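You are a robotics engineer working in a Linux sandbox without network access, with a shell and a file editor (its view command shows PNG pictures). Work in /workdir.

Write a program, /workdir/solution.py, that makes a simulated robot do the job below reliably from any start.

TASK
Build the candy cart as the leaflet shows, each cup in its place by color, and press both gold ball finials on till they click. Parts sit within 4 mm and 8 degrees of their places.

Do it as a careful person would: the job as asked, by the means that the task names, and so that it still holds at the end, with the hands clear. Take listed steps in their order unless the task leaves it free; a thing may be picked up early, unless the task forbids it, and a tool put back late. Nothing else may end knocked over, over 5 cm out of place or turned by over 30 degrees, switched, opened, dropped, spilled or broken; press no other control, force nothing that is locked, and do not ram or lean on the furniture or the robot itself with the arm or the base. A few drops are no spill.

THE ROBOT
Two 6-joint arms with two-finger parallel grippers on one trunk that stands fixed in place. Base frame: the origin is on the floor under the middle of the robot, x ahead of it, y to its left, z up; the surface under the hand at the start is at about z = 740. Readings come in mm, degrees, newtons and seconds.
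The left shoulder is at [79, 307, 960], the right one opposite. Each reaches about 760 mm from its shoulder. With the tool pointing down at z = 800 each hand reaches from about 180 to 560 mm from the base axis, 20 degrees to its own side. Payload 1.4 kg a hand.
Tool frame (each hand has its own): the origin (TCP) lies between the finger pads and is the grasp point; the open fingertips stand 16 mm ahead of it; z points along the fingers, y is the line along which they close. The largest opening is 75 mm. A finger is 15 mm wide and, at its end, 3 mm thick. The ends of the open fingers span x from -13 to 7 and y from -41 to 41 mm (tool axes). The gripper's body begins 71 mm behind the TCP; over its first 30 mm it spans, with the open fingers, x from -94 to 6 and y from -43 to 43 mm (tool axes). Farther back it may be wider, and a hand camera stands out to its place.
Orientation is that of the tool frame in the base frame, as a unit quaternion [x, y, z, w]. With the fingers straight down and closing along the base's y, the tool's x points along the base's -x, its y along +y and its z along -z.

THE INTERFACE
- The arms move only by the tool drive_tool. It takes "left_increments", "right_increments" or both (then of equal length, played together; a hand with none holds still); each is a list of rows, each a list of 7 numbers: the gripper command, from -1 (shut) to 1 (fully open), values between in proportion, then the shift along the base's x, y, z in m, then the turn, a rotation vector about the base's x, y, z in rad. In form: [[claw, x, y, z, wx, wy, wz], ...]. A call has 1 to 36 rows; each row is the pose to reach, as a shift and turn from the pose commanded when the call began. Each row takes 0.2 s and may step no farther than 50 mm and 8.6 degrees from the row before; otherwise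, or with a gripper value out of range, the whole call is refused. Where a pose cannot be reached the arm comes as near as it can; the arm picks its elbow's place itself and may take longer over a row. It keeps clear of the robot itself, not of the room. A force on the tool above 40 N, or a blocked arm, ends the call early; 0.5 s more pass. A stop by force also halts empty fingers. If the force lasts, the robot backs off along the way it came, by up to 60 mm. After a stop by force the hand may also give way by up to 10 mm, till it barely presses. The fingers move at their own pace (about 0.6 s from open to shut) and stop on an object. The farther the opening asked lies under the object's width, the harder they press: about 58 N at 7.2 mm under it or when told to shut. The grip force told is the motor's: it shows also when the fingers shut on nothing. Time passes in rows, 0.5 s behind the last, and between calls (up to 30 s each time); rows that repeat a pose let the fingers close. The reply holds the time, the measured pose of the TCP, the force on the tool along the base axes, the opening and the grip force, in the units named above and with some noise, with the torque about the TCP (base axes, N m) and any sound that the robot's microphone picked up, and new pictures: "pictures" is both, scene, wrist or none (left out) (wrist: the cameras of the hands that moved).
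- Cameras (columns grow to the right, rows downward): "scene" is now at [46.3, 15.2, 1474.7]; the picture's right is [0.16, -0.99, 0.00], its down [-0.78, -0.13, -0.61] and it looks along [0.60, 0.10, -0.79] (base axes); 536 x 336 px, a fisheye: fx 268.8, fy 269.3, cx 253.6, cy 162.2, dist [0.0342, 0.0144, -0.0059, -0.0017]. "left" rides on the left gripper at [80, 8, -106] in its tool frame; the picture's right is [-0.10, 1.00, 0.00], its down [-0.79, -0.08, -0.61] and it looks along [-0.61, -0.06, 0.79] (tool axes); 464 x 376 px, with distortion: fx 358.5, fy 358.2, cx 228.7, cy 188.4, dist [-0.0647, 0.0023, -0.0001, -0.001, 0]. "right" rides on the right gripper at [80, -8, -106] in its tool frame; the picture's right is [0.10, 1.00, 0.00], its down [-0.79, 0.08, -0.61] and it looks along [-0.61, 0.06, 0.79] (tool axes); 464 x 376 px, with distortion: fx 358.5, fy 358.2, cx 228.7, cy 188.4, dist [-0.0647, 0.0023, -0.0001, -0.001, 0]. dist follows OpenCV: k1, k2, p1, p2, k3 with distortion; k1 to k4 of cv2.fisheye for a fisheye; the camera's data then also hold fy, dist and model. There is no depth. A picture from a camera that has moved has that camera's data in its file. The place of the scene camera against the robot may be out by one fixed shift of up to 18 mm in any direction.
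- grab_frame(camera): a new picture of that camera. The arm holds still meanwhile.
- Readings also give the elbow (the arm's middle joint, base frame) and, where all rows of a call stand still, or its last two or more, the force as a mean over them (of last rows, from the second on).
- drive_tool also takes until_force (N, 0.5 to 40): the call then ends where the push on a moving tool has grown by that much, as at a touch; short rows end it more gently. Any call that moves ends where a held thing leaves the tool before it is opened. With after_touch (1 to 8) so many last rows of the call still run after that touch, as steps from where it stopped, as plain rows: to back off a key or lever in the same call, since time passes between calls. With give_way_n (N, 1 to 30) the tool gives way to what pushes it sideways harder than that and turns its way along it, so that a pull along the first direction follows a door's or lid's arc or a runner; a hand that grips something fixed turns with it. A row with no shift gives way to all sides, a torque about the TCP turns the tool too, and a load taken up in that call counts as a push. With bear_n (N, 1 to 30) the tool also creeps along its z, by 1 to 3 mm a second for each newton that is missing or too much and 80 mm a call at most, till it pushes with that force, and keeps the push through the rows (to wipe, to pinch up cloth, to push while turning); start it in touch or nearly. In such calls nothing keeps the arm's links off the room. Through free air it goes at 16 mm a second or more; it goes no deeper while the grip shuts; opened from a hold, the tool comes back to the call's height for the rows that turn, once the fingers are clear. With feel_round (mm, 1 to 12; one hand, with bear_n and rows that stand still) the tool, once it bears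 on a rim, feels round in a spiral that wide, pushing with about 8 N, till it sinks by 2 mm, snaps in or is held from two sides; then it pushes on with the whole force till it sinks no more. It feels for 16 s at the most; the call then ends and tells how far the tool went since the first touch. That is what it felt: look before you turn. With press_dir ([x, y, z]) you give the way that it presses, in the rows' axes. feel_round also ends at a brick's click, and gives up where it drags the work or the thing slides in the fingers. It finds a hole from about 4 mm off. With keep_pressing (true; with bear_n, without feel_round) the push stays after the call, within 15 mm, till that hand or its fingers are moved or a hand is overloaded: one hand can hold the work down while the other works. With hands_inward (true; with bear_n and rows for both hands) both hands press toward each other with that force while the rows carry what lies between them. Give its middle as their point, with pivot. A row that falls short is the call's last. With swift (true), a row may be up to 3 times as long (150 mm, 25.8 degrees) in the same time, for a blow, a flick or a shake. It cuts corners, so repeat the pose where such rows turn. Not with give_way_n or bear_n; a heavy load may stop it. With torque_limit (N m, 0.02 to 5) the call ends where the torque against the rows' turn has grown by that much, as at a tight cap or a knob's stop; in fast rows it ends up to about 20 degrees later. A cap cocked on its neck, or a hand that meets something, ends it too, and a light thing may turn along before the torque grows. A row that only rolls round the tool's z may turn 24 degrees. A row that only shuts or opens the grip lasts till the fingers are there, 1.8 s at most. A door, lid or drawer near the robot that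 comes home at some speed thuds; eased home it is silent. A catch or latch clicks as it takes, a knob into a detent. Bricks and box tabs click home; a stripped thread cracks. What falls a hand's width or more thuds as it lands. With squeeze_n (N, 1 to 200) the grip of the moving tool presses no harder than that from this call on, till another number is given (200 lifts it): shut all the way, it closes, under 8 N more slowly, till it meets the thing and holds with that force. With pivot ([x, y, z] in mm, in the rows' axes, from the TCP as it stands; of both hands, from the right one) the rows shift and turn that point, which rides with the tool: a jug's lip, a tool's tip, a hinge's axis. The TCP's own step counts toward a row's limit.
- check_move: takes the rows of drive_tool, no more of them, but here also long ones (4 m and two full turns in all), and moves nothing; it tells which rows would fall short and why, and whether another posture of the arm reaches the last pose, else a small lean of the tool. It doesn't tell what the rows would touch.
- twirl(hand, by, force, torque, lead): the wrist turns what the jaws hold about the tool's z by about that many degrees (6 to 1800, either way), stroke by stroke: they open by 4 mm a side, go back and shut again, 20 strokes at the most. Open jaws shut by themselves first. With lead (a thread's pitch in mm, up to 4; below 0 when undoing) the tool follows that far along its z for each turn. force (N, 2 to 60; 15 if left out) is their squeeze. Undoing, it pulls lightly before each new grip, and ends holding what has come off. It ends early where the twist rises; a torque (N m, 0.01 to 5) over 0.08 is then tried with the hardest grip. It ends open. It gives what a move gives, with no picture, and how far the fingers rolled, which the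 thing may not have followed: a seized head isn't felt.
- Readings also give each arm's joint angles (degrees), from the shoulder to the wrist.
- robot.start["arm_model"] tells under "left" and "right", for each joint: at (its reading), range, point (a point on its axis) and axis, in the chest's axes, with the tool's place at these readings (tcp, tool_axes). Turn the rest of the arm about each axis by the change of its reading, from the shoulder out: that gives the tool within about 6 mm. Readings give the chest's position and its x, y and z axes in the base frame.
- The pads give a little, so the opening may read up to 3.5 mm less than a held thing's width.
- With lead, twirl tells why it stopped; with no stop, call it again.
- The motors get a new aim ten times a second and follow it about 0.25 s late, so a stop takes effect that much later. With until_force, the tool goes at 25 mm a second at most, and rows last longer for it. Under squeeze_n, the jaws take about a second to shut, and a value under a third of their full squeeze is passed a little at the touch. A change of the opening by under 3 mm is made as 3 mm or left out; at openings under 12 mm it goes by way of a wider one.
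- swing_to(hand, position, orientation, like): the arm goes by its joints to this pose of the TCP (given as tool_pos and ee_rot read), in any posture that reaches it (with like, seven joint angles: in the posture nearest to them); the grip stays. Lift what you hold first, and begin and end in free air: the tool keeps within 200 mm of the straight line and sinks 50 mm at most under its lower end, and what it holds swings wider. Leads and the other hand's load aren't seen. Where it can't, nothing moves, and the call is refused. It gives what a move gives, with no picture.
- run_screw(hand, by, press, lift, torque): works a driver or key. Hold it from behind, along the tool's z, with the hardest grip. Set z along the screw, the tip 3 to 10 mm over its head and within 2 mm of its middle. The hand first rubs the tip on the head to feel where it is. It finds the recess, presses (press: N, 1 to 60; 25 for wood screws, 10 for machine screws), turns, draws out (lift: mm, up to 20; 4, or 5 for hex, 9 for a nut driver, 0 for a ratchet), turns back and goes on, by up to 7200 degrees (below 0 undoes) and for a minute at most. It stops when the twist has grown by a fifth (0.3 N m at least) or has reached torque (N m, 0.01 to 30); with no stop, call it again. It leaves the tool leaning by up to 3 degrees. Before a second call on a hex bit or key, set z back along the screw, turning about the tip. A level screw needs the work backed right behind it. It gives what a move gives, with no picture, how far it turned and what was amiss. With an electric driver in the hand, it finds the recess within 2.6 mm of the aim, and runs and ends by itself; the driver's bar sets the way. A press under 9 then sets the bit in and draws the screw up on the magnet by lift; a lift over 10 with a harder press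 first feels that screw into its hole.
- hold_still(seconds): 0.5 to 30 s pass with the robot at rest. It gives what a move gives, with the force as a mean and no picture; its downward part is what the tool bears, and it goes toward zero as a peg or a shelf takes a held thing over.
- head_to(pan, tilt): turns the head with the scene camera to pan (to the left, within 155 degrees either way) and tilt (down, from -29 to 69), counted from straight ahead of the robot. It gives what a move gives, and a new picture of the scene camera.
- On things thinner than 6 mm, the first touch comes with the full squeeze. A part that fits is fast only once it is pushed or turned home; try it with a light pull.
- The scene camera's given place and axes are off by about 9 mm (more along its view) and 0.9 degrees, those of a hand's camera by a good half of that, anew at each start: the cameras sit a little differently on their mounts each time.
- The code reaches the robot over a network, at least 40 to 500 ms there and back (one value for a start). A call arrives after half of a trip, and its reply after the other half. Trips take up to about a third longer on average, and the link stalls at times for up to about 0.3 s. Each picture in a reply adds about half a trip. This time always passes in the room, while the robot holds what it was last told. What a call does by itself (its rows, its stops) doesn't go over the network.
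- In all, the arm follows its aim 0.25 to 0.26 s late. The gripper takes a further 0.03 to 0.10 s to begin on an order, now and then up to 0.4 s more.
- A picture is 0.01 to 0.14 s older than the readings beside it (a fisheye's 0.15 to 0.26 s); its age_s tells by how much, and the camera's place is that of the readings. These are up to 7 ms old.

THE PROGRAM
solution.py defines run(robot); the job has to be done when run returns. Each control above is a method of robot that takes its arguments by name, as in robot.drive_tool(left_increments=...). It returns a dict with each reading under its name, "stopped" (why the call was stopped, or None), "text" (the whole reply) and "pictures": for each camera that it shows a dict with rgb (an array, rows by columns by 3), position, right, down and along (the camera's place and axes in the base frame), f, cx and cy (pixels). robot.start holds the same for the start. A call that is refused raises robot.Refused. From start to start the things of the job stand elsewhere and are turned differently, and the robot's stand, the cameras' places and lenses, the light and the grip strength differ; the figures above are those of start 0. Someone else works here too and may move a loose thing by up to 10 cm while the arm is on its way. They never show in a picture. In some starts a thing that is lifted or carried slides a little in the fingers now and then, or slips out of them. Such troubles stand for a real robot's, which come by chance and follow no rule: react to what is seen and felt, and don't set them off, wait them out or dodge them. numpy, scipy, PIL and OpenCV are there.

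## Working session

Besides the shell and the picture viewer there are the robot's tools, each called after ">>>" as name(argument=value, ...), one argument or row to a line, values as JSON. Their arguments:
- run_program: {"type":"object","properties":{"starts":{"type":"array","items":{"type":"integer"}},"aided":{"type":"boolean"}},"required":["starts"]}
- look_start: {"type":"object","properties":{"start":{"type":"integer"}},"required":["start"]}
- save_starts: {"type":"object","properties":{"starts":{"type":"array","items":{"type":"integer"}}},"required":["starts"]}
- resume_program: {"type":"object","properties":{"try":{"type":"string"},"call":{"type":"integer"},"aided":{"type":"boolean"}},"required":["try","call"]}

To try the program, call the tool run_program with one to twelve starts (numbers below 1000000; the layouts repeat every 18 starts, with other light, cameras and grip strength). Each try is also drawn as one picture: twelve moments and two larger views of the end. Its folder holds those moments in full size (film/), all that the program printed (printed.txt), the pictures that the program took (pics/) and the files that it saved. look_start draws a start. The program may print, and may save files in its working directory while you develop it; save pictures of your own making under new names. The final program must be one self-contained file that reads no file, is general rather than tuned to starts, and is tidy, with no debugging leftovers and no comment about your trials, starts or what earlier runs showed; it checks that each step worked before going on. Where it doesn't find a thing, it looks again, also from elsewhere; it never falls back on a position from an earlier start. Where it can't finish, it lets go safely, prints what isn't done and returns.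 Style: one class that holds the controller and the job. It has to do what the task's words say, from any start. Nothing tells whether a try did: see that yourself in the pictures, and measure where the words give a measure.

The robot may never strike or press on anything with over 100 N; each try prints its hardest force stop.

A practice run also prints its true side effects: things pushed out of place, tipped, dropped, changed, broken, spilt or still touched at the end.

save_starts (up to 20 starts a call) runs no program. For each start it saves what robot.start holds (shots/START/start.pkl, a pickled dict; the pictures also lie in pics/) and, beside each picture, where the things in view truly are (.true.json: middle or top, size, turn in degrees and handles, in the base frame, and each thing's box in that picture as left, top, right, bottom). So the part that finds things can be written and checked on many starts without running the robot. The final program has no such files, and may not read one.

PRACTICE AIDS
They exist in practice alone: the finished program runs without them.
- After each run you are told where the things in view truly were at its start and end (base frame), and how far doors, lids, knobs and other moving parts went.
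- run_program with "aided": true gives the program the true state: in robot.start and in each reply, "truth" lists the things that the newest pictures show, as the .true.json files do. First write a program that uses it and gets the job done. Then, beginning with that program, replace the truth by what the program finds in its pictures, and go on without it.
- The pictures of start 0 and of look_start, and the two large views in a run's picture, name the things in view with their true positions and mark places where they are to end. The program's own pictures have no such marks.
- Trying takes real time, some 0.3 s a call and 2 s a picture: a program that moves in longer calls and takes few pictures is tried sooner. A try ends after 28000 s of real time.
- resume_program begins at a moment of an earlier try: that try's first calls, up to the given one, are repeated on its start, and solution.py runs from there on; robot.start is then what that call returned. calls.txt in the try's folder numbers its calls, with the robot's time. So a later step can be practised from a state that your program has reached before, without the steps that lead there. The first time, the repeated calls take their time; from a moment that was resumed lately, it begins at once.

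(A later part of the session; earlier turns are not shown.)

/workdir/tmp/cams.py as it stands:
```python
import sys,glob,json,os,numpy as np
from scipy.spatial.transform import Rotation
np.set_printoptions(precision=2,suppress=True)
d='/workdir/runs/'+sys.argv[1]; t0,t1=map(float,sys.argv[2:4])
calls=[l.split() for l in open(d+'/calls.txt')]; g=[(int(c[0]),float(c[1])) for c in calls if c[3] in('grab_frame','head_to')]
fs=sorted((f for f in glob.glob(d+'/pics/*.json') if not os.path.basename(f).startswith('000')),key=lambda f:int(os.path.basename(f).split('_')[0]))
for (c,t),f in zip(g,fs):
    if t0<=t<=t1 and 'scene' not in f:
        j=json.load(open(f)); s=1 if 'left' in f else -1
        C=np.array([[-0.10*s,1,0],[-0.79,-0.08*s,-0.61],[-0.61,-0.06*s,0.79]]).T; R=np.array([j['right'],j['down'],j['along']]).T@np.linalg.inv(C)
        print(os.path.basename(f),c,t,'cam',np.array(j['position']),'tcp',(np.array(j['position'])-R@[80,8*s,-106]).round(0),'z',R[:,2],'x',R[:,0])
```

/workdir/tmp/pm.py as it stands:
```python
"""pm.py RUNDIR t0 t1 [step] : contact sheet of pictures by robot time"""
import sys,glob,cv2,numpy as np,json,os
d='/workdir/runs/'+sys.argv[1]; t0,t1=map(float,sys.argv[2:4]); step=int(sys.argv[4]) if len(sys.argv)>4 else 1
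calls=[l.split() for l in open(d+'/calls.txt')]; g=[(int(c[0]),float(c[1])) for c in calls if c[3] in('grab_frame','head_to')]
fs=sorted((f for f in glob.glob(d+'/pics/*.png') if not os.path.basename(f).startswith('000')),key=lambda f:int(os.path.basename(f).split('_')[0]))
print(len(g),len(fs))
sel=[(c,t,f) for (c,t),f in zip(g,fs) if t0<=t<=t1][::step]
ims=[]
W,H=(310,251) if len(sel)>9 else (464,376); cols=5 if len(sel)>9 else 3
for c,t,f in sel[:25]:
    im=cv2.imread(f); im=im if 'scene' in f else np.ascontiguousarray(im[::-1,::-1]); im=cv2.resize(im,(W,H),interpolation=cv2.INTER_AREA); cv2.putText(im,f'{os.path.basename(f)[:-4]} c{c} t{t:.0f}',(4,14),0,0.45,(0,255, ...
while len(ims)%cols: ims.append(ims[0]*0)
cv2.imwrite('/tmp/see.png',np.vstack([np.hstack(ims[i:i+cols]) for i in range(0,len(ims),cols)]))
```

>>> run_program(
  starts=[140,141,142],
)

```text
start 140: the program ran to its end; ended at 1247 s after 694 calls; force stops 0; side effects: none; picture: runs/058_start140/film.png
truly, at the start (base frame, mm): plywood cart deck middle [459.0, -8.0, 784.0], turned -28.0 degrees; pink cart wheel middle [295.0, 307.0, 791.0], turned -90.0 degrees; gold axle pin middle [261.0, -67.0, 754.0], turned -44.0 degrees; white scalloped rail middle [355.0, 255.0, 765.0], turned -90.0 degrees; white cart upright middle [480.0, 300.0, 817.0], turned -90.0 degrees; pink cart wheel middle [295.0, 203.0, 791.0], turned -90.0 degrees; gold axle pin middle [324.0, -198.0, 746.0], turned 92.0 degrees; white scalloped rail middle [415.0, 255.0, 765.0], turned -90.0 degrees; white cart upright middle [480.0, 210.0, 817.0], turned -90.0 degrees; teal candy cup middle [448.0, -279.0, 757.0], turned -89.0 degrees; orange candy cup middle [379.0, -482.0, 757.0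], turned -7.0 degrees; purple candy cup middle [430.0, -192.0, 757.0], turned 21.0 degrees; striped canopy middle [573.0, -428.0, 759.0], turned 157.0 degrees; candy chalkboard middle [285.0, -287.0, 784.0], turned -90.0 degrees; cart handle middle [275.0, 20.0, 761.0], turned 0.0 degrees; gold ball finial middle [319.0, -293.0, 751.0], turned 147.0 degrees
truly, at the end (base frame, mm): plywood cart deck middle [378.0, -21.0, 784.0], turned -76.0 degrees; pink cart wheel middle [446.0, -59.0, 786.0], turned -76.0 degrees; white scalloped rail middle [346.0, -53.0, 812.0], turned -76.0 degrees; white cart upright middle [360.0, 49.0, 864.0], turned 14.0 degrees; pink cart wheel middle [335.0, -87.0, 786.0], turned -76.0 degrees; gold axle pin middle [321.0, -91.0, 794.0], turned 113.0 degrees; white scalloped rail middle [422.0, -34.0, 812.0], turned -76.0 degrees; white cart upright middle [406.0, -136.0, 864.0], turned -166.0 degrees; teal candy cup middle [370.0, 10.0, 817.0], turned -44.0 degrees; orange candy cup middle [384.0, -43.0, 817.0], turned 114.0 degrees; purple candy cup middle [396.0, -95.0, 817.0], turned 168.0 degrees; striped canopy middle [383.0, -43.0, 920.0], turned -76.0 degrees; candy chalkboard middle [383.0, -43.0, 965.0], turned -76.0 degrees; cart handle middle [350.0, 93.0, 818.0], turned 104.0 degrees; gold ball finial middle [406.0, -136.0, 935.0], turned 55.0 degrees; gold ball finial middle [360.0, 49.0, 935.0], turned -29.0 degrees
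The cart is built.

start 141: the program ran to its end; ended at 1319 s after 810 calls; force stops 0; side effects: none; picture: runs/058_start141/film.png
truly, at the start (base frame, mm): plywood cart deck middle [550.0, 145.0, 784.0], turned 86.0 degrees; pink cart wheel middle [395.0, 457.0, 791.0], turned -90.0 degrees; gold axle pin middle [427.0, 160.0, 754.0], turned 104.0 degrees; white scalloped rail middle [455.0, 405.0, 765.0], turned -90.0 degrees; white cart upright middle [580.0, 450.0, 817.0], turned -90.0 degrees; pink cart wheel middle [395.0, 353.0, 791.0], turned -90.0 degrees; gold axle pin middle [414.0, 28.0, 754.0], turned -23.0 degrees; white scalloped rail middle [515.0, 405.0, 765.0], turned -90.0 degrees; white cart upright middle [580.0, 360.0, 817.0], turned -90.0 degrees; teal candy cup middle [500.0, -210.0, 757.0], turned -106.0 degrees; orange candy cup middle [517.0, -311.0, 757.0], turned 18.0 degrees; purple candy cup middle [469.0, -106.0, 757.0], turned -141.0 degrees; striped canopy middle [654.0, -199.0, 759.0], turned -78.0 degrees; candy chalkboard middle [385.0, -137.0, 784.0], turned -90.0 degrees; cart handle middle [375.0, 170.0, 761.0], turned 0.0 degrees; gold ball finial middle [354.0, -187.0, 751.0], turned -169.0 degrees
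truly, at the end (base frame, mm): plywood cart deck middle [546.0, 49.0, 784.0], turned 149.0 degrees; pink cart wheel middle [471.0, 27.0, 786.0], turned 149.0 degrees; white scalloped rail middle [506.0, 27.0, 812.0], turned 149.0 degrees; white cart upright middle [608.0, 12.0, 864.0], turned -121.0 degrees; pink cart wheel middle [530.0, 125.0, 786.0], turned -31.0 degrees; white scalloped rail middle [547.0, 94.0, 812.0], turned 149.0 degrees; white cart upright middle [445.0, 109.0, 864.0], turned -121.0 degrees; teal candy cup middle [572.0, 32.0, 817.0], turned -126.0 degrees; orange candy cup middle [526.0, 60.0, 817.0], turned -12.0 degrees; purple candy cup middle [481.0, 88.0, 817.0], turned -145.0 degrees; striped canopy middle [526.0, 61.0, 920.0], turned -31.0 degrees; candy chalkboard middle [526.0, 61.0, 965.0], turned -31.0 degrees; cart handle middle [647.0, -11.0, 818.0], turned -31.0 degrees; gold ball finial middle [445.0, 109.0, 935.0], turned 178.0 degrees; gold ball finial middle [607.0, 12.0, 935.0], turned 41.0 degrees; white bearing disc middle [385.0, -595.0, 744.0], turned -90.0 degrees
The cart is built.

start 142: the program ran to its end; ended at 817 s after 337 calls; force stops 0; side effects: none; picture: runs/058_start142/film.png
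truly, at the start (base frame, mm): plywood cart deck middle [565.0, 97.0, 784.0], turned -15.0 degrees; pink cart wheel middle [395.0, 407.0, 791.0], turned -90.0 degrees; gold axle pin middle [502.0, -251.0, 754.0], turned -38.0 degrees; white scalloped rail middle [455.0, 355.0, 765.0], turned -90.0 degrees; white cart upright middle [580.0, 400.0, 817.0], turned -90.0 degrees; pink cart wheel middle [395.0, 303.0, 791.0], turned -90.0 degrees; gold axle pin middle [353.0, -163.0, 754.0], turned 65.0 degrees; white scalloped rail middle [515.0, 355.0, 765.0], turned -90.0 degrees; white cart upright middle [580.0, 310.0, 817.0], turned -90.0 degrees; teal candy cup middle [516.0, -168.0, 757.0], turned -87.0 degrees; orange candy cup middle [431.0, -391.0, 757.0], turned 105.0 degrees; purple candy cup middle [449.0, -137.0, 757.0], turned 69.0 degrees; striped canopy middle [612.0, -176.0, 759.0], turned 94.0 degrees; candy chalkboard middle [385.0, -187.0, 784.0], turned -90.0 degrees; cart handle middle [375.0, 120.0, 761.0], turned 0.0 degrees; gold ball finial middle [337.0, -248.0, 751.0], turned -102.0 degrees
truly, at the end (base frame, mm): plywood cart deck middle [583.0, 144.0, 784.0], turned -17.0 degrees; pink cart wheel middle [650.0, 183.0, 786.0], turned 164.0 degrees; gold axle pin middle [612.0, 59.0, 794.0], turned 102.0 degrees; white scalloped rail middle [455.0, 355.0, 765.0], turned -90.0 degrees; white cart upright middle [580.0, 400.0, 817.0], turned -90.0 degrees; pink cart wheel middle [617.0, 74.0, 786.0], turned -17.0 degrees; white scalloped rail middle [515.0, 355.0, 765.0], turned -90.0 degrees; white cart upright middle [580.0, 310.0, 817.0], turned -90.0 degrees; teal candy cup middle [516.0, -168.0, 757.0], turned -87.0 degrees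; orange candy cup middle [431.0, -391.0, 757.0], turned 105.0 degrees; purple candy cup middle [449.0, -137.0, 757.0], turned 69.0 degrees; striped canopy middle [612.0, -176.0, 759.0], turned 94.0 degrees; candy chalkboard middle [385.0, -187.0, 784.0], turned -90.0 degrees; cart handle middle [375.0, 120.0, 761.0], turned 0.0 degrees; gold ball finial middle [337.0, -248.0, 751.0], turned -102.0 degrees; gold ball finial middle [350.0, -432.0, 751.0], turned -158.0 degrees
the deck isn't where it was
no arm can fit the pin 1 from where it was
no arm can fit the pin 1 from where it was
no arm can fit the pin 1 from where it was
no arm can fit the pin 1 from where it was
no arm can fit the pin 1 from where it was
Not fitted: pin 1, handle, teal, orange, purple, rail 1, rail 2, upright 1, upright 2, canopy, ball 1, ball 2, board
```

View /workdir/runs/058_start142/film.png

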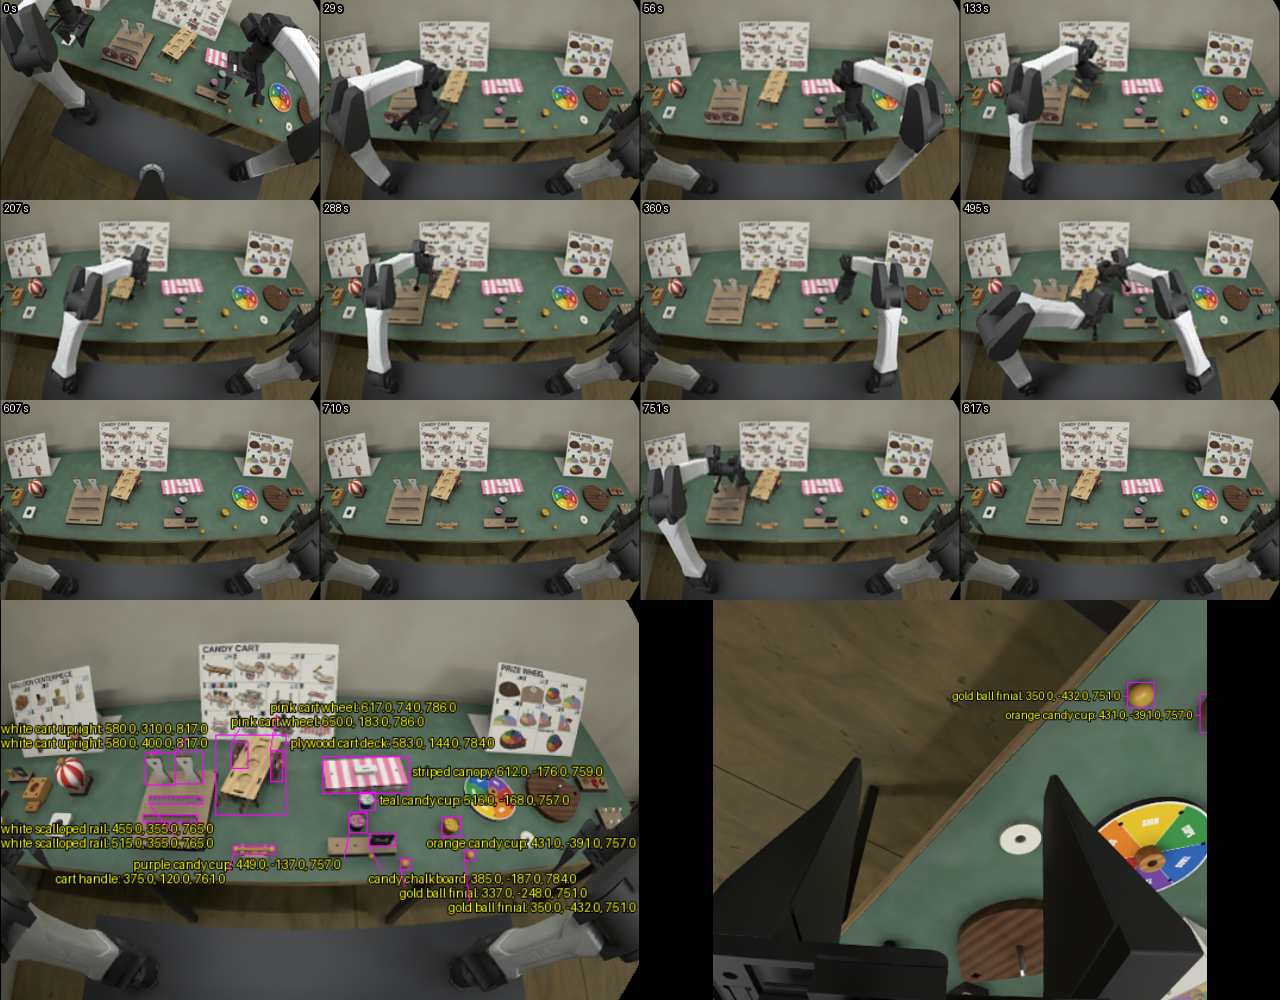

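```bash
cd /workdir/tmp; awk '{printf "%s:%d%s ", $1,$2,substr($4,1,1)}' ../runs/058_start142/calls.txt; echo; python3 cams.py 058_start142 60 600 | cut -c1-140; python3 pm.py 058_start142 60 330 2
```

```text
1:3d 2:7d 3:8h 4:9g 5:11d 6:14d 7:15g 8:18d 9:18g 10:21d 11:21g 12:25d 13:25g 14:28d 15:29g 16:33d 17:35d 18:38d 19:38g 20:41d 21:42g 22:44d 23:45g 24:48d 25:49g 26:51d 27:52g 28:56d 29:56g 30:60d 31:92d 32:99d 33:100g 34:103d 35:109d 36:110g 37:113d 38:119d 39:119g 40:124d 41:125g 42:132d 43:133g 44:140d 45:142d 46:144d 47:164d 48:171d 49:171g 50:173d 51:174g 52:177d 53:178d 54:181d 55:183d 56:184g 57:196d 58:196g 59:199d 60:199g 61:201d 62:203d 63:204d 64:205d 65:207d 66:208d 67:210d 68:211d 69:212g 70:214d 71:216d 72:216g 73:218d 74:220d 75:221d 76:229d 77:231d 78:231g 79:234d 80:234g 81:239d 82:239g 83:242d 84:243g 85:244g 86:247d 87:249d 88:251d 89:251g 90:257d 91:259d 92:260g 93:261d 94:263d 95:263g 96:266d 97:267d 98:270d 99:272d 100:273g 101:280d 102:280g 103:283d 104:283g 105:285d 106:287d 107:287g 108:289d 109:291d 110:292d 111:293g 112:296d 113:297d 114:298g 115:300d 116:301d 117:303d 118:304d 119:305d 120:307d 121:308d 122:309g 123:311d 124:312d 125:314d 126:321d 127:323d 128:324g 129:326d 130:327g 131:332d 132:332g 133:334g 134:336d 135:338d 136:340d 137:341g 138:350d 139:352d 140:357d 141:357g 142:359d 143:360g 144:362d 145:363d 146:366d 147:369d 148:369g 149:373d 150:374g 151:376d 152:376g 153:379d 154:381d 155:382d 156:383g 157:385d 158:387d 159:389d 160:390g 161:396d 162:398d 163:399g 164:401d 165:402d 166:402g 167:405d 168:407d 169:408d 170:410d 171:412d 172:415d 173:415g 174:423d 175:424g 176:426d 177:427g 178:429d 179:430d 180:432d 181:433d 182:435d 183:436d 184:438d 185:438g 186:440d 187:442d 188:444d 189:445d 190:446g 191:448d 192:449d 193:450d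 194:452d 195:453d 196:455d 197:456d 198:457g 199:459d 200:460d 201:468d 202:470d 203:471d 204:471g 205:474d 206:476d 207:482d 208:482g 209:483g 210:486d 211:487g 212:488g 213:490d 214:491d 215:493d 216:494d 217:496d 218:497d 219:498g 220:499g 221:501d 222:502d 223:504d 224:511d 225:513d 226:513g 227:515g 228:517d 229:518d 230:519g 231:520g 232:522d 233:523d 234:525d 235:526d 236:534d 237:536d 238:536g 239:538g 240:540d 241:541g 242:542g 243:543g 244:544g 245:546d 246:548d 247:551d 248:551g 249:552g 250:560d 251:567d 252:568g 253:570g 254:573d 255:577d 256:578g 257:582d 258:583g 259:589d 260:589g 261:594d 262:595d 263:597d 264:604d 265:606d 266:606g 267:608g 268:611d 269:615d 270:616g 271:620d 272:620g 273:626d 274:627g 275:631d 276:633d 277:635d 278:640d 279:646d 280:647g 281:653d 282:655d 283:662d 284:662g 285:666d 286:672d 287:672g 288:674g 289:677d 290:681d 291:682g 292:686d 293:686g 294:692d 295:693g 296:697d 297:699d 298:700d 299:708d 300:709d 301:710g 302:711g 303:714d 304:719d 305:719g 306:723d 307:724g 308:730d 309:730g 310:735d 311:736d 312:738d 313:745d 314:751d 315:751g 316:758d 317:759d 318:766d 319:766g 320:770d 321:776d 322:777g 323:779g 324:782d 325:786d 326:787g 327:791d 328:791g 329:797d 330:798g 331:802d 332:804d 333:806d 334:812d 335:813d 336:815d 337:816d 
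043_right.json 33 100.2 cam [517.1 -48.2 842.6] tcp [546.  82. 843.] z [ 0.22  0.77 -0.6 ] x [-0.17 -0.57 -0.8 ]
051_left.json 39 119.6 cam [441.4 167.6 971.8] tcp [530. 109. 891.] z [ 0.24 -0.13 -0.96] x [-0.83  0.48 -0.27]
053_left.json 41 125.1 cam [ 508.6    9.8 1000.4] tcp [555.  79. 897.] z [ 0.25 -0.08 -0.97] x [-0.14 -0.99  0.05]
056_left.json 43 133.3 cam [ 584.6  199.2 1006.7] tcp [560. 131. 895.] z [ 0.26 -0.08 -0.96] x [0.58 0.81 0.09]
064_left.json 49 171.6 cam [401.2 371.3 967.2] tcp [393. 289. 863.] z [-0.01 -0.02 -1.  ] x [-0.01  1.   -0.02]
067_left.json 51 174.3 cam [406.2 369.5 958.6] tcp [397. 288. 854.] z [-0.01 -0.02 -1.  ] x [ 0.    1.   -0.02]
073_left.json 56 184.4 cam [405.5 368.9 961.3] tcp [396. 288. 856.] z [-0.01 -0.01 -1.  ] x [-0.    1.   -0.01]
076_left.json 58 196.4 cam [477.6  71.6 860.8] tcp [601.  33. 831.] z [ 0.63 -0.15 -0.77] x [-0.74  0.19 -0.64]
078_left.json 60 199.6 cam [479.7  77.8 861. ] tcp [603.  39. 831.] z [ 0.63 -0.16 -0.76] x [-0.74  0.18 -0.64]
088_left.json 69 212.2 cam [480.6  86.4 860.7] tcp [605.  48. 831.] z [ 0.63 -0.15 -0.76] x [-0.74  0.18 -0.65]
091_left.json 72 216.8 cam [478.8  82.9 863.7] tcp [603.  46. 833.] z [ 0.62 -0.14 -0.77] x [-0.74  0.18 -0.64]
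099_left.json 78 231.5 cam [481.   89.1 862.6] tcp [605.  52. 833.] z [ 0.63 -0.14 -0.77] x [-0.74  0.18 -0.64]
101_left.json 80 234.5 cam [481.2  90.2 862. ] tcp [605.  53. 832.] z [ 0.63 -0.14 -0.77] x [-0.74  0.18 -0.64]
103_left.json 82 239.9 cam [488.2 115.3 861.9] tcp [612.  76. 832.] z [ 0.63 -0.16 -0.76] x [-0.74  0.18 -0.64]
105_left.json 84 243.2 cam [488.3 116.5 862.8] tcp [612.  80. 832.] z [ 0.63 -0.14 -0.77] x [-0.75  0.18 -0.64]
107_left.json 85 244.8 cam [488.4 116.5 862.8] tcp [613.  80. 832.] z [ 0.63 -0.14 -0.77] x [-0.75  0.18 -0.64]
111_left.json 89 251.8 cam [469.4 121.6 881.8] tcp [593.  85. 850.] z [ 0.62 -0.14 -0.78] x [-0.75  0.18 -0.63]
115_left.json 92 260.1 cam [387.2 293.3 934.3] tcp [394. 403. 859.] z [-0.01  0.32 -0.95] x [-0.   -0.94 -0.32]
118_left.json 95 263.8 cam [390.4 295.4 929.3] tcp [396. 405. 854.] z [-0.02  0.32 -0.95] x [ 0.01 -0.94 -0.32]
124_left.json 100 273.4 cam [391.3 300.6 935.7] tcp [396. 410. 861.] z [-0.01  0.32 -0.95] x [ 0.02 -0.94 -0.32]
126_left.json 102 280.6 cam [526.  264.4 866.7] tcp [650. 228. 834.] z [ 0.61 -0.14 -0.78] x [-0.76  0.18 -0.62]
128_left.json 104 283.6 cam [526.2 260.1 865.7] tcp [650. 223. 833.] z [ 0.62 -0.14 -0.78] x [-0.75  0.18 -0.63]
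131_left.json 107 287.7 cam [525.4 259.7 863.3] tcp [649. 222. 830.] z [ 0.61 -0.15 -0.78] x [-0.76  0.18 -0.62]
136_left.json 111 293.4 cam [524.1 253.7 861.1] tcp [648. 217. 829.] z [ 0.62 -0.13 -0.78] x [-0.75  0.18 -0.63]
139_left.json 114 298.1 cam [523.6 259.6 862.7] tcp [647. 222. 829.] z [ 0.61 -0.14 -0.78] x [-0.76  0.19 -0.62]
148_left.json 122 309.2 cam [524.6 261.7 860.8] tcp [648. 224. 829.] z [ 0.62 -0.14 -0.78] x [-0.75  0.18 -0.63]
155_left.json 128 324.0 cam [522.2 251.4 863.5] tcp [646. 215. 830.] z [ 0.61 -0.13 -0.78] x [-0.76  0.18 -0.62]
157_left.json 130 327.4 cam [519.7 246.5 862.9] tcp [644. 211. 831.] z [ 0.62 -0.13 -0.78] x [-0.75  0.18 -0.63]
159_left.json 132 332.6 cam [513.6 221.4 863.2] tcp [638. 186. 831.] z [ 0.62 -0.13 -0.78] x [-0.75  0.18 -0.63]
160_left.json 133 334.3 cam [513.5 221.3 863.2] tcp [637. 185. 831.] z [ 0.62 -0.13 -0.78] x [-0.75  0.18 -0.63]
165_left.json 137 341.5 cam [495.  227.4 882.9] tcp [619. 192. 850.] z [ 0.61 -0.13 -0.78] x [-0.76  0.18 -0.62]
169_right.json 141 357.6 cam [ 413.1 -209.3  895.7] tcp [ 497. -248.  800.] z [ 0.13 -0.02 -0.99] x [-0.83  0.54 -0.12]
172_right.json 143 360.0 cam [ 416.5 -211.9  886.1] tcp [ 502. -248.  791.] z [ 0.13 -0.01 -0.99] x [-0.84  0.53 -0.12]
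177_right.json 148 369.5 cam [ 417.7 -213.1  892.8] tcp [ 502. -251.  797.] z [ 0.13 -0.01 -0.99] x [-0.83  0.54 -0.12]
179_right.json 150 374.1 cam [ 301.3 -127.2  896.5] tcp [380. -74. 803.] z [ 0.11  0.1  -0.99] x [-0.88 -0.44 -0.14]
181_right.json 152 376.9 cam [ 301.  -125.4  888.6] tcp [379. -72. 795.] z [ 0.11  0.1  -0.99] x [-0.88 -0.45 -0.14]
186_right.json 156 383.2 cam [ 301.5 -126.1  874.2] tcp [380. -73. 781.] z [ 0.11  0.1  -0.99] x [-0.88 -0.44 -0.14]
190_right.json 160 390.1 cam [ 299.7 -128.4  895.1] tcp [378. -75. 802.] z [ 0.11  0.1  -0.99] x [-0.88 -0.44 -0.14]
193_right.json 163 399.0 cam [235.3   0.  788.2] tcp [352. -64. 791.] z [ 0.72 -0.38 -0.59] x [-0.45  0.38 -0.8 ]
197_right.json 166 402.9 cam [239.6   2.7 781.8] tcp [357. -61. 784.] z [ 0.72 -0.37 -0.59] x [-0.45  0.38 -0.8 ]
204_right.json 173 415.8 cam [251.9  -0.3 795.3] tcp [369. -64. 799.] z [ 0.72 -0.38 -0.58] x [-0.45  0.38 -0.81]
207_right.json 175 424.2 cam [552.1 -66.5 832.4] tcp [612.  52. 847.] z [ 0.42  0.75 -0.51] x [-0.27 -0.43 -0.86]
209_right.json 177 427.5 cam [551.7 -63.7 826. ] tcp [610.  55. 840.] z [ 0.42  0.75 -0.51] x [-0.26 -0.44 -0.86]
217_right.json 185 438.5 cam [552.8 -64.2 822.4] tcp [609.  55. 838.] z [ 0.4   0.77 -0.5 ] x [-0.26 -0.43 -0.86]
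222_right.json 190 446.0 cam [554.  -63.6 825.3] tcp [613.  55. 840.] z [ 0.42  0.75 -0.51] x [-0.26 -0.44 -0.86]
231_right.json 198 457.1 cam [552.9 -64.3 824.1] tcp [610.  55. 838.] z [ 0.4   0.76 -0.51] x [-0.27 -0.43 -0.86]
238_right.json 204 471.9 cam [553.8 -64.8 809.8] tcp [613.  54. 824.] z [ 0.42  0.75 -0.51] x [-0.27 -0.44 -0.86]
242_right.json 208 482.5 cam [554.6 -65.  822.8] tcp [614.  53. 837.] z [ 0.43  0.75 -0.51] x [-0.27 -0.43 -0.86]
243_left.json 209 483.7 cam [290.7  59.1 856.7] tcp [423.  52. 864.] z [ 0.83  0.01 -0.56] x [-0.55 -0.01 -0.83]
245_right.json 211 487.3 cam [542.4 -64.1 822.8] tcp [605.  53. 837.] z [ 0.44  0.74 -0.52] x [-0.28 -0.43 -0.85]
246_left.json 212 488.5 cam [290.5  59.3 856.4] tcp [423.  52. 864.] z [ 0.83  0.01 -0.56] x [-0.55 -0.   -0.83]
254_right.json 219 498.1 cam [541.6 -63.4 823.3] tcp [602.  54. 839.] z [ 0.42  0.75 -0.51] x [-0.28 -0.42 -0.86]
255_left.json 220 499.2 cam [290.   59.6 856.1] tcp [423.  53. 863.] z [ 0.83  0.01 -0.56] x [-0.55 -0.   -0.83]
261_right.json 226 513.9 cam [541.3 -62.8 820.3] tcp [604.  54. 835.] z [ 0.44  0.74 -0.51] x [-0.28 -0.43 -0.86]
262_left.json 227 515.1 cam [289.6  59.8 855.5] tcp [422.  53. 862.] z [ 0.83  0.01 -0.56] x [-0.56 -0.   -0.83]
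265_right.json 230 519.3 cam [538.9 -62.8 821.5] tcp [601.  54. 836.] z [ 0.44  0.74 -0.51] x [-0.28 -0.42 -0.86]
266_left.json 231 520.5 cam [289.5  59.9 855.3] tcp [422.  53. 862.] z [ 0.83  0.01 -0.56] x [-0.56 -0.   -0.83]
274_right.json 238 536.9 cam [536.7 -62.9 809. ] tcp [599.  54. 823.] z [ 0.43  0.74 -0.52] x [-0.29 -0.43 -0.85]
275_left.json 239 538.1 cam [290.2  59.3 854.5] tcp [423.  53. 862.] z [ 0.84  0.01 -0.55] x [-0.55 -0.01 -0.83]
277_right.json 241 541.2 cam [534.7 -61.5 808.9] tcp [599.  54. 824.] z [ 0.45  0.74 -0.51] x [-0.28 -0.42 -0.86]
278_left.json 242 542.4 cam [290.   59.4 854.3] tcp [423.  53. 862.] z [ 0.84  0.01 -0.55] x [-0.55 -0.01 -0.83]
279_right.json 243 543.5 cam [534.6 -61.4 809. ] tcp [599.  54. 824.] z [ 0.45  0.74 -0.51] x [-0.28 -0.42 -0.86]
280_left.json 244 544.8 cam [290.   59.4 854.2] tcp [423.  53. 862.] z [ 0.84  0.01 -0.55] x [-0.55 -0.01 -0.83]
285_right.json 248 551.5 cam [524.7 -78.2 819.9] tcp [589.  38. 835.] z [ 0.45  0.74 -0.51] x [-0.28 -0.42 -0.86]
286_left.json 249 552.5 cam [290.   59.5 853.8] tcp [423.  53. 862.] z [ 0.83  0.01 -0.55] x [-0.55 -0.01 -0.83]
293_right.json 256 578.4 cam [ 177.5 -153.6  969.5] tcp [ 287. -145.  895.] z [ 0.32  0.06 -0.95] x [-0.94  0.07 -0.31]
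295_right.json 258 583.0 cam [ 257.  -302.8  964.2] tcp [ 309. -206.  890.] z [ 0.17  0.28 -0.95] x [-0.51 -0.79 -0.32]
297_right.json 260 589.5 cam [ 294.1  -65.5 1009.4] tcp [ 344. -129.  904.] z [ 0.06  0.03 -1.  ] x [-0.45  0.89  0.  ]
108 108
```

View /tmp/see.png

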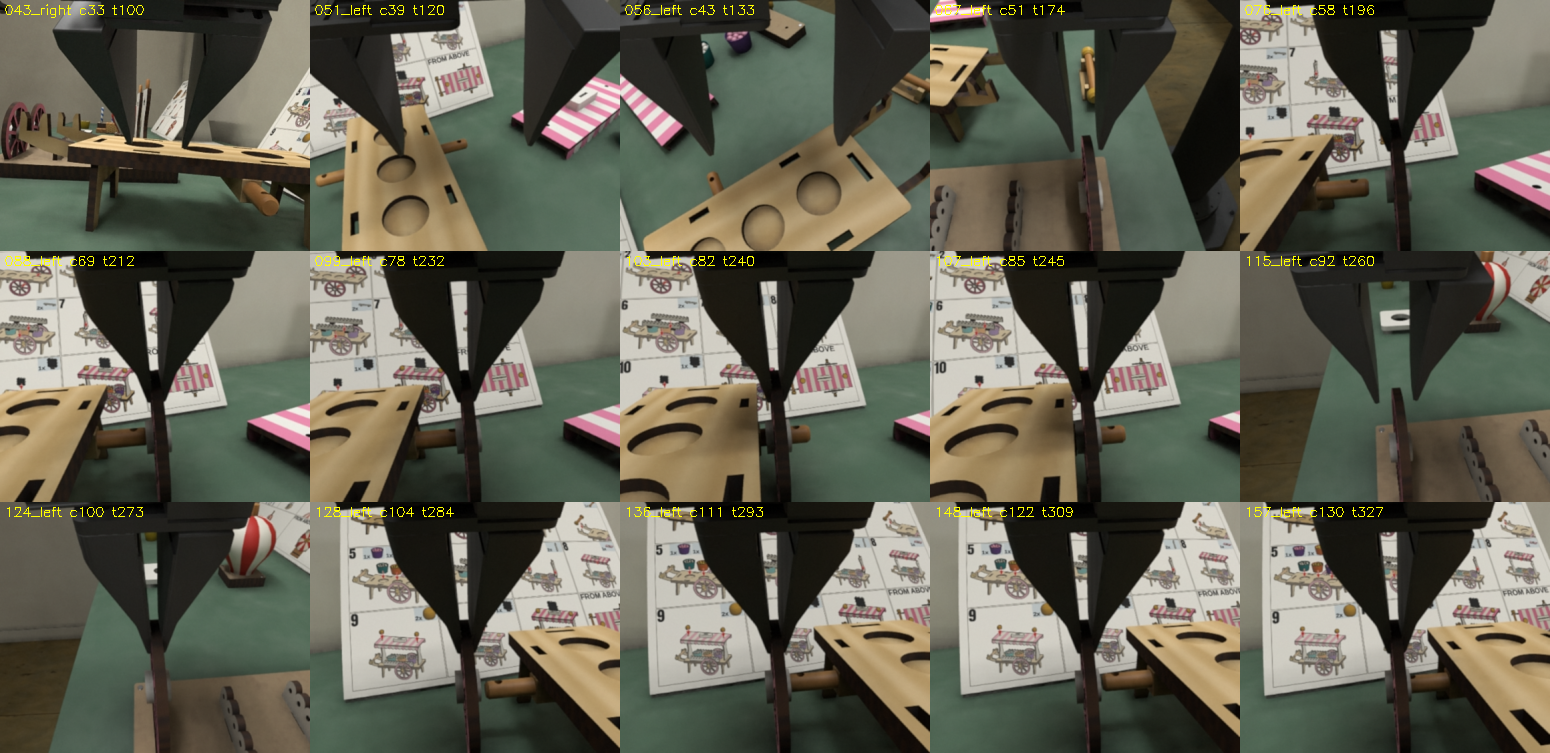

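```bash
cd /workdir; ls; ls tmp | head -100; wc -l src/*.py 2>/dev/null || wc -l tmp/src/*.py
```

```text
pics
runs
shots
solution.py
src
start0
tmp
P_canopy.pkl
P_cradle.pkl
P_deck.pkl
P_finger.pkl
P_handle.pkl
P_pin.pkl
P_rail.pkl
P_upright.pkl
P_wheel.pkl
_cls.py
a.png
a1.py
a2.py
a3.py
a4.py
a_play.py
a_rep.py
a_rep2.py
ana.py
ana2.py
ana2_0.pkl
ana2_15.pkl
ana3.py
b.png
ballset.py
base0.py
bl.py
build.py
c2.py
c3.py
c4.py
cal010.pkl
cal1.py
cal2.py
cal3.py
cal4.py
cal4_0.pkl
cal4_1.pkl
cal5.py
cal6.py
cams.py
cfg.json
cfg.sh
cl0.pkl
cl9.pkl
cups.py
deckposes.pkl
deckposes2.pkl
det.py
dev.py
dry.py
e1.py
e10.py
e11.py
e12.py
e13.py
e14.py
e15.py
e16.py
e17.py
e18.py
e19.py
e2.py
e20.py
e21.py
e22.py
e23.py
e24.py
e25.py
e26.py
e27.py
e28.py
e29.py
e3.py
e30.py
e31.py
e32.py
e33.py
e34.py
e35.py
e36.py
e4.py
e40.py
e41.py
e42.py
e43.py
e5.py
e6.py
e7.py
e8.py
e9.py
ed.py
end.py
ex_ball.py
ex_ball2.py
f2.py
f3.py
f4.py
fall.py
final_049.py
   116 src/p1_math.py
    86 src/p2_mesh.py
   390 src/p3_vision.py
   274 src/p4_kit.py
   144 src/p5_arm.py
   140 src/q1_belief.py
    91 src/q2_move.py
   294 src/q3_look.py
   299 src/q4_plan.py
   271 src/q5_hand.py
   226 src/q6_job.py
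     4 src/q7_run.py
  2335 total
```

```bash
cd /workdir; cat src/q6_job.py src/q7_run.py
```

```text
    # ------------------------------------------------------------ the steps

    def sits(self, name, place):
        out, aside, turned = self.offset(name, place)
        return self.nodes[name].parent == place.base and abs(out) < 3 and aside < 4.5 and turned < 7

    def note_seats(self):
        """Notes the parts that have come to sit in a seat."""
        for part, seats in LEAFLET.items():
            for name, (k, place) in itertools.product(NAMES[part], enumerate(seats)):
                if name not in self.seats and name not in self.lost and self.sits(name, place) and (part != "ball" or name in self.clicked):
                    self.seats[name] = k
                    self.sway([name], 0.3)

    def check_seats(self):
        """Drops the parts from the notes that have left their seats."""
        self.seats = {name: k for name, k in self.seats.items() if self.sits(name, LEAFLET[name.split()[0]][k])}

    def steps_left(self):
        """The steps of the leaflet that aren't done, each as its kind of part, the parts left, and their seats."""
        return [(part, names, [place for k, place in enumerate(seats) if k not in map(self.seats.get, NAMES[part])])
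                for part, seats in LEAFLET.items() if (names := [name for name in NAMES[part] if name not in self.seats])]

    def pick_up(self, name, place):
        """Takes a part so that it can go to its seat, and returns the way. None: it was only set down in a better place.
        A ball is too small to be handed over safely, so all its grips are tried without that first."""
        shape = KINDS[name.split()[0]]
        for variant in (shape, shape.awkward) if name in NAMES["ball"] else (shape,):
            self.nodes[name].kind = variant
            way = self.way_to(name, place, self.layout())
            if np.isfinite(way.cost):
                self.take(way)
                return way
            if self.move_nearer(name, place):
                return None
        return self.juggle(name, place)

    def fit_part(self, name, place):
        way = self.pick_up(name, place)
        if way:
            self.put(way, place)
            self.expect(name in self.lost or self.sits(name, place), f"the {name} doesn't sit right")

    def free_spots(self, name, frame):
        """Places on free parts of the table for a thing that is tipped like this frame."""
        shape = self.nodes[name].kind
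        spots = self.random.uniform((220, -360, 0), (600, 360, 0), (1500, 3))
        rims = spots[:, None] + at_height(np.vstack([ring(part * (shape.radius + 15), count=12) for part in (0, 0.5, 1)]), TABLE + 10)
        room = np.minimum(clearance(rims, 0, self.blocks(self.layout(), name)[1:]), inland(self.table, rims) - 20)
        centred = pose(-carry(frame, shape.middle) * [1, 1, 0] + (TABLE - carry(frame, shape.mesh.points)[:, 2].min()) * Z) @ frame
        return [seat(pose(spot) @ turn(Z, self.random.uniform(0, 360)) @ centred, 0, base=None) for spot in spots[room > 12]]

    def move_nearer(self, name, place):
        """Sets a part down where an arm can take it to its seat, or a pin at least to a hole. Tells whether that was possible."""
        layout, plans, pin = self.layout(), [], name in NAMES["pin"]
        if all(np.isinf(costs).all() for costs in self.takes(name, layout)[0].values()):
            return False
        lies = self.nodes[name].parent is None and not (pin and layout[name][2, 2] > 0.9)
        tippings = [turn(X, angle) for angle in (0, 75, 105)] if name in NAMES["ball"] else [layout[name]] * lies
        for spot in PIN_HOLES * pin + [spot for frame in tippings for spot in self.free_spots(name, frame)[:200 // len(tippings)]]:
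            if sum(cost < DETOUR for cost, _, _ in plans) < 5:
                onward = self.way_to(name, place, {**layout, name: layout.get(spot.base, SAME) @ spot.frame}).cost
                way = self.way_to(name, spot, layout) if np.isfinite(onward) else SimpleNamespace(cost=np.inf)
                plans.append((way.cost + onward, way, spot))
        cost, way, spot = min(plans, key=lambda plan: plan[0], default=(np.inf, None, None))
        if np.isinf(cost):
            return pin and lies and place.base == "deck" and self.move_nearer(name, PIN_HOLES[0])
        self.take(way)
        self.put(way, spot)
        return True

    def rake(self, name):
        """If a thing lies on the table, pushes it with the fingertips to where a hand can take it. Tells whether it did."""
        shape, layout, plans = self.nodes[name].kind, self.layout(), []
        frame, blocks = layout[name], self.blocks(layout, name)
        hull = carry(frame, shape.hull)
        for hand, yaw, far in itertools.product(HANDS, range(0, 360, 15), (25, 45, 90)) if hull[:, 2].min() < TABLE + 4 else ():
            axes = shift(*carry(frame, shape.middle)[:2], TABLE) @ turn(Z, yaw)
            x, y, _ = carry(inv(axes), hull).T
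            push, behind = far * axes[:3, 0], x[np.abs(y) < 20].min() - 18
            stroke = [shift(behind + part * (far + 15), 0, z) for part, z in ((0, 30), (0, 0), (0.5, 0), (1, 0), (0.9, 30))]
            strokes = axes @ np.array(stroke) @ RAKES[:, None]
            postures, room = self.postures(hand, shift(z=6) @ strokes)
            points, radii = self.outline(hand, postures, 12)
            free = np.minimum(room, clearance(points, radii, blocks)).reshape(-1, 5).min(1)
            free = np.minimum(free, clearance(points[1::5], radii, self.blocks({name: frame})))
            swept = clearance(hull + np.linspace(0.2, 1, 5)[:, None, None] * push, 0, blocks[1:]).min()
            if min(free.max(), swept) > 0 and inland(self.table, hull + push) > 10:
                then = min(DEAD_END, *(costs.min() for costs in self.takes(name, {**layout, name: pose(push) @ frame})[0].values()))
                cost = 2 * penalty(free.max() + 1) + penalty(swept + 2) + then + 25 / far + self.random.random()
                plans.append((cost, hand, strokes[free.argmax()], push))
        cost, hand, stroke, push = min(plans, key=lambda plan: plan[0], default=(np.inf, None, None, None))
        if np.isinf(cost):
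            return False
        self.make_room(hand)
        self.reach(hand, stroke[0], 12)
        self.glide(hand, pose((self.spot(hand, name) - frame)[:3, 3]) @ stroke[1:], 4, 0)
        self.lost[name] = pose(push) @ frame
        return True

    def juggle(self, name, place):
        """Takes a part in any grip that it allows, and passes it from hand to hand till one can fit it. Returns that hand's way."""
        shape = self.nodes[name].kind = KINDS[name.split()[0]].awkward
        direct = {hand: self.leaves(hand, name, place).min(1) for hand in HANDS}
        onward = {hand: np.minimum(direct[hand], [2 * DETOUR + grip.cost for grip in shape.grips]) for hand in HANDS}
        costs, blocker = self.takes(name, self.layout())
        ways = [self.make_way(hand, name, costs[hand], number, blocker) for hand in HANDS for number in range(len(shape.grips))]
        ways.sort(key=lambda way: way.cost + min(direct[way.hand][way.number], DETOUR) + 2 * self.random.random())
        best, least = None, np.inf
        for way in ways[:10] if np.isfinite([cost.min() for cost in direct.values()]).any() and not blocker else ():
            cost = way.cost + direct[way.hand][way.number]
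            if way.cost + DETOUR + 3 < min(cost, least):
                cost = min(cost, way.cost + DETOUR + self.meeting(way, way.hold, onward[OTHER[way.hand]])[0].cost)
            if cost < least:
                best, least = way, cost
        if not best and not (all(np.isinf(way.cost) for way in ways) and self.rake(name)):
            self.lost[name], self.site = self.where(name), AWAY
        self.expect(best, f"no arm can fit the {name} from where it was")
        self.take(best)
        for _ in range(4):
            if self.suits(best, place):
                return best
            way, offer = self.meeting(best, self.where(best.hand, name), onward[OTHER[best.hand]])
            self.expect(np.isfinite(way.cost), f"the {name} can't be handed over")
            self.make_room(best.hand)
            self.go(best.hand, offer)
            self.look(best.hand, name)
            self.take(way)
            best = way
        self.expect(False, f"no grip suits the {name}")

    def move_deck(self):
        """Stands the deck, with what is fitted to it, where the arms can reach all parts and seats; as long as it can still be gripped."""
        family, cart = {name: self.where(name, "deck") for name in self.family("deck")}, copy.copy(KINDS["deck"])
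        cart.hull = np.vstack([carry(frame, self.nodes[name].kind.hull) for name, frame in family.items()])
        cart.blocks, self.nodes["deck"].kind = self.blocks(family)[1:], cart
        layout = {name: frame for name, frame in self.layout().items() if name == "deck" or name not in family}
        free = set(family) == {"deck", *self.seats} and np.isfinite(list(self.takes("deck", layout)[0].values())).any()
        site = self.choose_site(layout) if free else None
        if site is not None:
            way = self.best_way("deck", site, LIFT * Z, layout)
            self.expect(np.isfinite(way.cost), "no arm can move the deck")
            self.take(way)
            for name in self.seats:
                self.loosen(name, self.leeway(name) / 16)
            self.put(way, seat(site, 0, base=None))
            self.check_seats()
        self.site = self.where("deck") if site is None else site

    def set_down(self, way):
        """Puts the thing in a hand back, or else on a free part of the table."""
        way.cameras, spots = [way.hand], self.free_spots(way.name, self.where(way.name))[:40]
        spots.insert(0 if self.troubles < 4 else len(spots), way.origin)
        spots += self.free_spots(way.name, DOWN @ self.where(way.name, way.hand))[:40]
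        spot = next((spot for spot in spots if self.suits(way, spot)), None)
        self.expect(spot, f"there is no room to set the {way.name} down")
        self.put(way, spot)

    def tidy_up(self):
        """Sets down what the hands still hold, and searches for what is lost."""
        for hand, way in list(self.ways.items()):
            self.set_fingers(hand, 0, self.nodes[way.name].kind.squeeze)
            if not self.holds(way):
                self.lost[way.name] = self.where(way.name)
                self.leave(way, None)
                self.park(hand)
                self.lay(way.name, AWAY)
        for way in list(self.ways.values())[::-1]:
            self.set_down(way)
        for name in list(self.lost):
            self.search(name)

    def inspect(self):
        """Looks at the cart from its sides, and notes the parts that have to be fitted again."""
        verdicts = {name: [] for name in self.seats}
        for side, hand in enumerate(HANDS):
            self.make_room(hand)
            self.set_fingers(hand, 75)
            if self.view_from_side(hand, self.where("deck") @ shift(z=50), 1 - 2 * side):
                self.look(hand, "deck")
                for name in self.shown(self.latest):
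                    verdicts.get(name, []).append(name not in self.doubted)
        self.lost.update({name: self.where(name) for name, seen in verdicts.items() if seen and not any(seen)})
        self.tidy_up()
        self.check_seats()
        self.note_seats()

    def step(self):
        """Does the next thing that is to be done, and tells whether there was one."""
        if "deck" not in self.nodes:
            self.survey()
        self.tidy_up()
        self.note_seats()
        if not self.steps_left() or self.seats and self.troubles % 4 == 3:
            self.inspect()
        if not self.steps_left():
            return False
        for name in self.things():
            self.nodes[name].kind = KINDS[name.split()[0]]
        if gap(self.site, self.where("deck"))[0] > 25:
            self.move_deck()
        else:
            self.fit_part(*self.pairing(*self.steps_left()[0][1:], self.layout())[1][0])
        self.note_seats()
        return True

    def build(self):
        """Works till the cart stands or the troubles don't end; then frees the hands, and tells what is left."""
        most = 0
        while self.troubles < 10:
            try:
                if not self.step():
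                    break
            except Exception as trouble:
                print(trouble)
                for hand in HANDS:
                    self.mishaps[hand].append(self.where(hand))
            self.troubles = 0 if len(self.seats) > most else self.troubles + 1
            most = max(most, len(self.seats))
        for hand in sorted(HANDS, key=lambda hand: hand not in self.ways) * 2:
                if hand in self.ways:
                    self.set_down(self.ways[hand])
                self.park(hand)
        left = [name for names in NAMES.values() for name in names if name not in self.seats]
        print("Not fitted: " + ", ".join(left) if left else "The cart is built.")


def run(robot):
    CartBuilder(robot).build()
```

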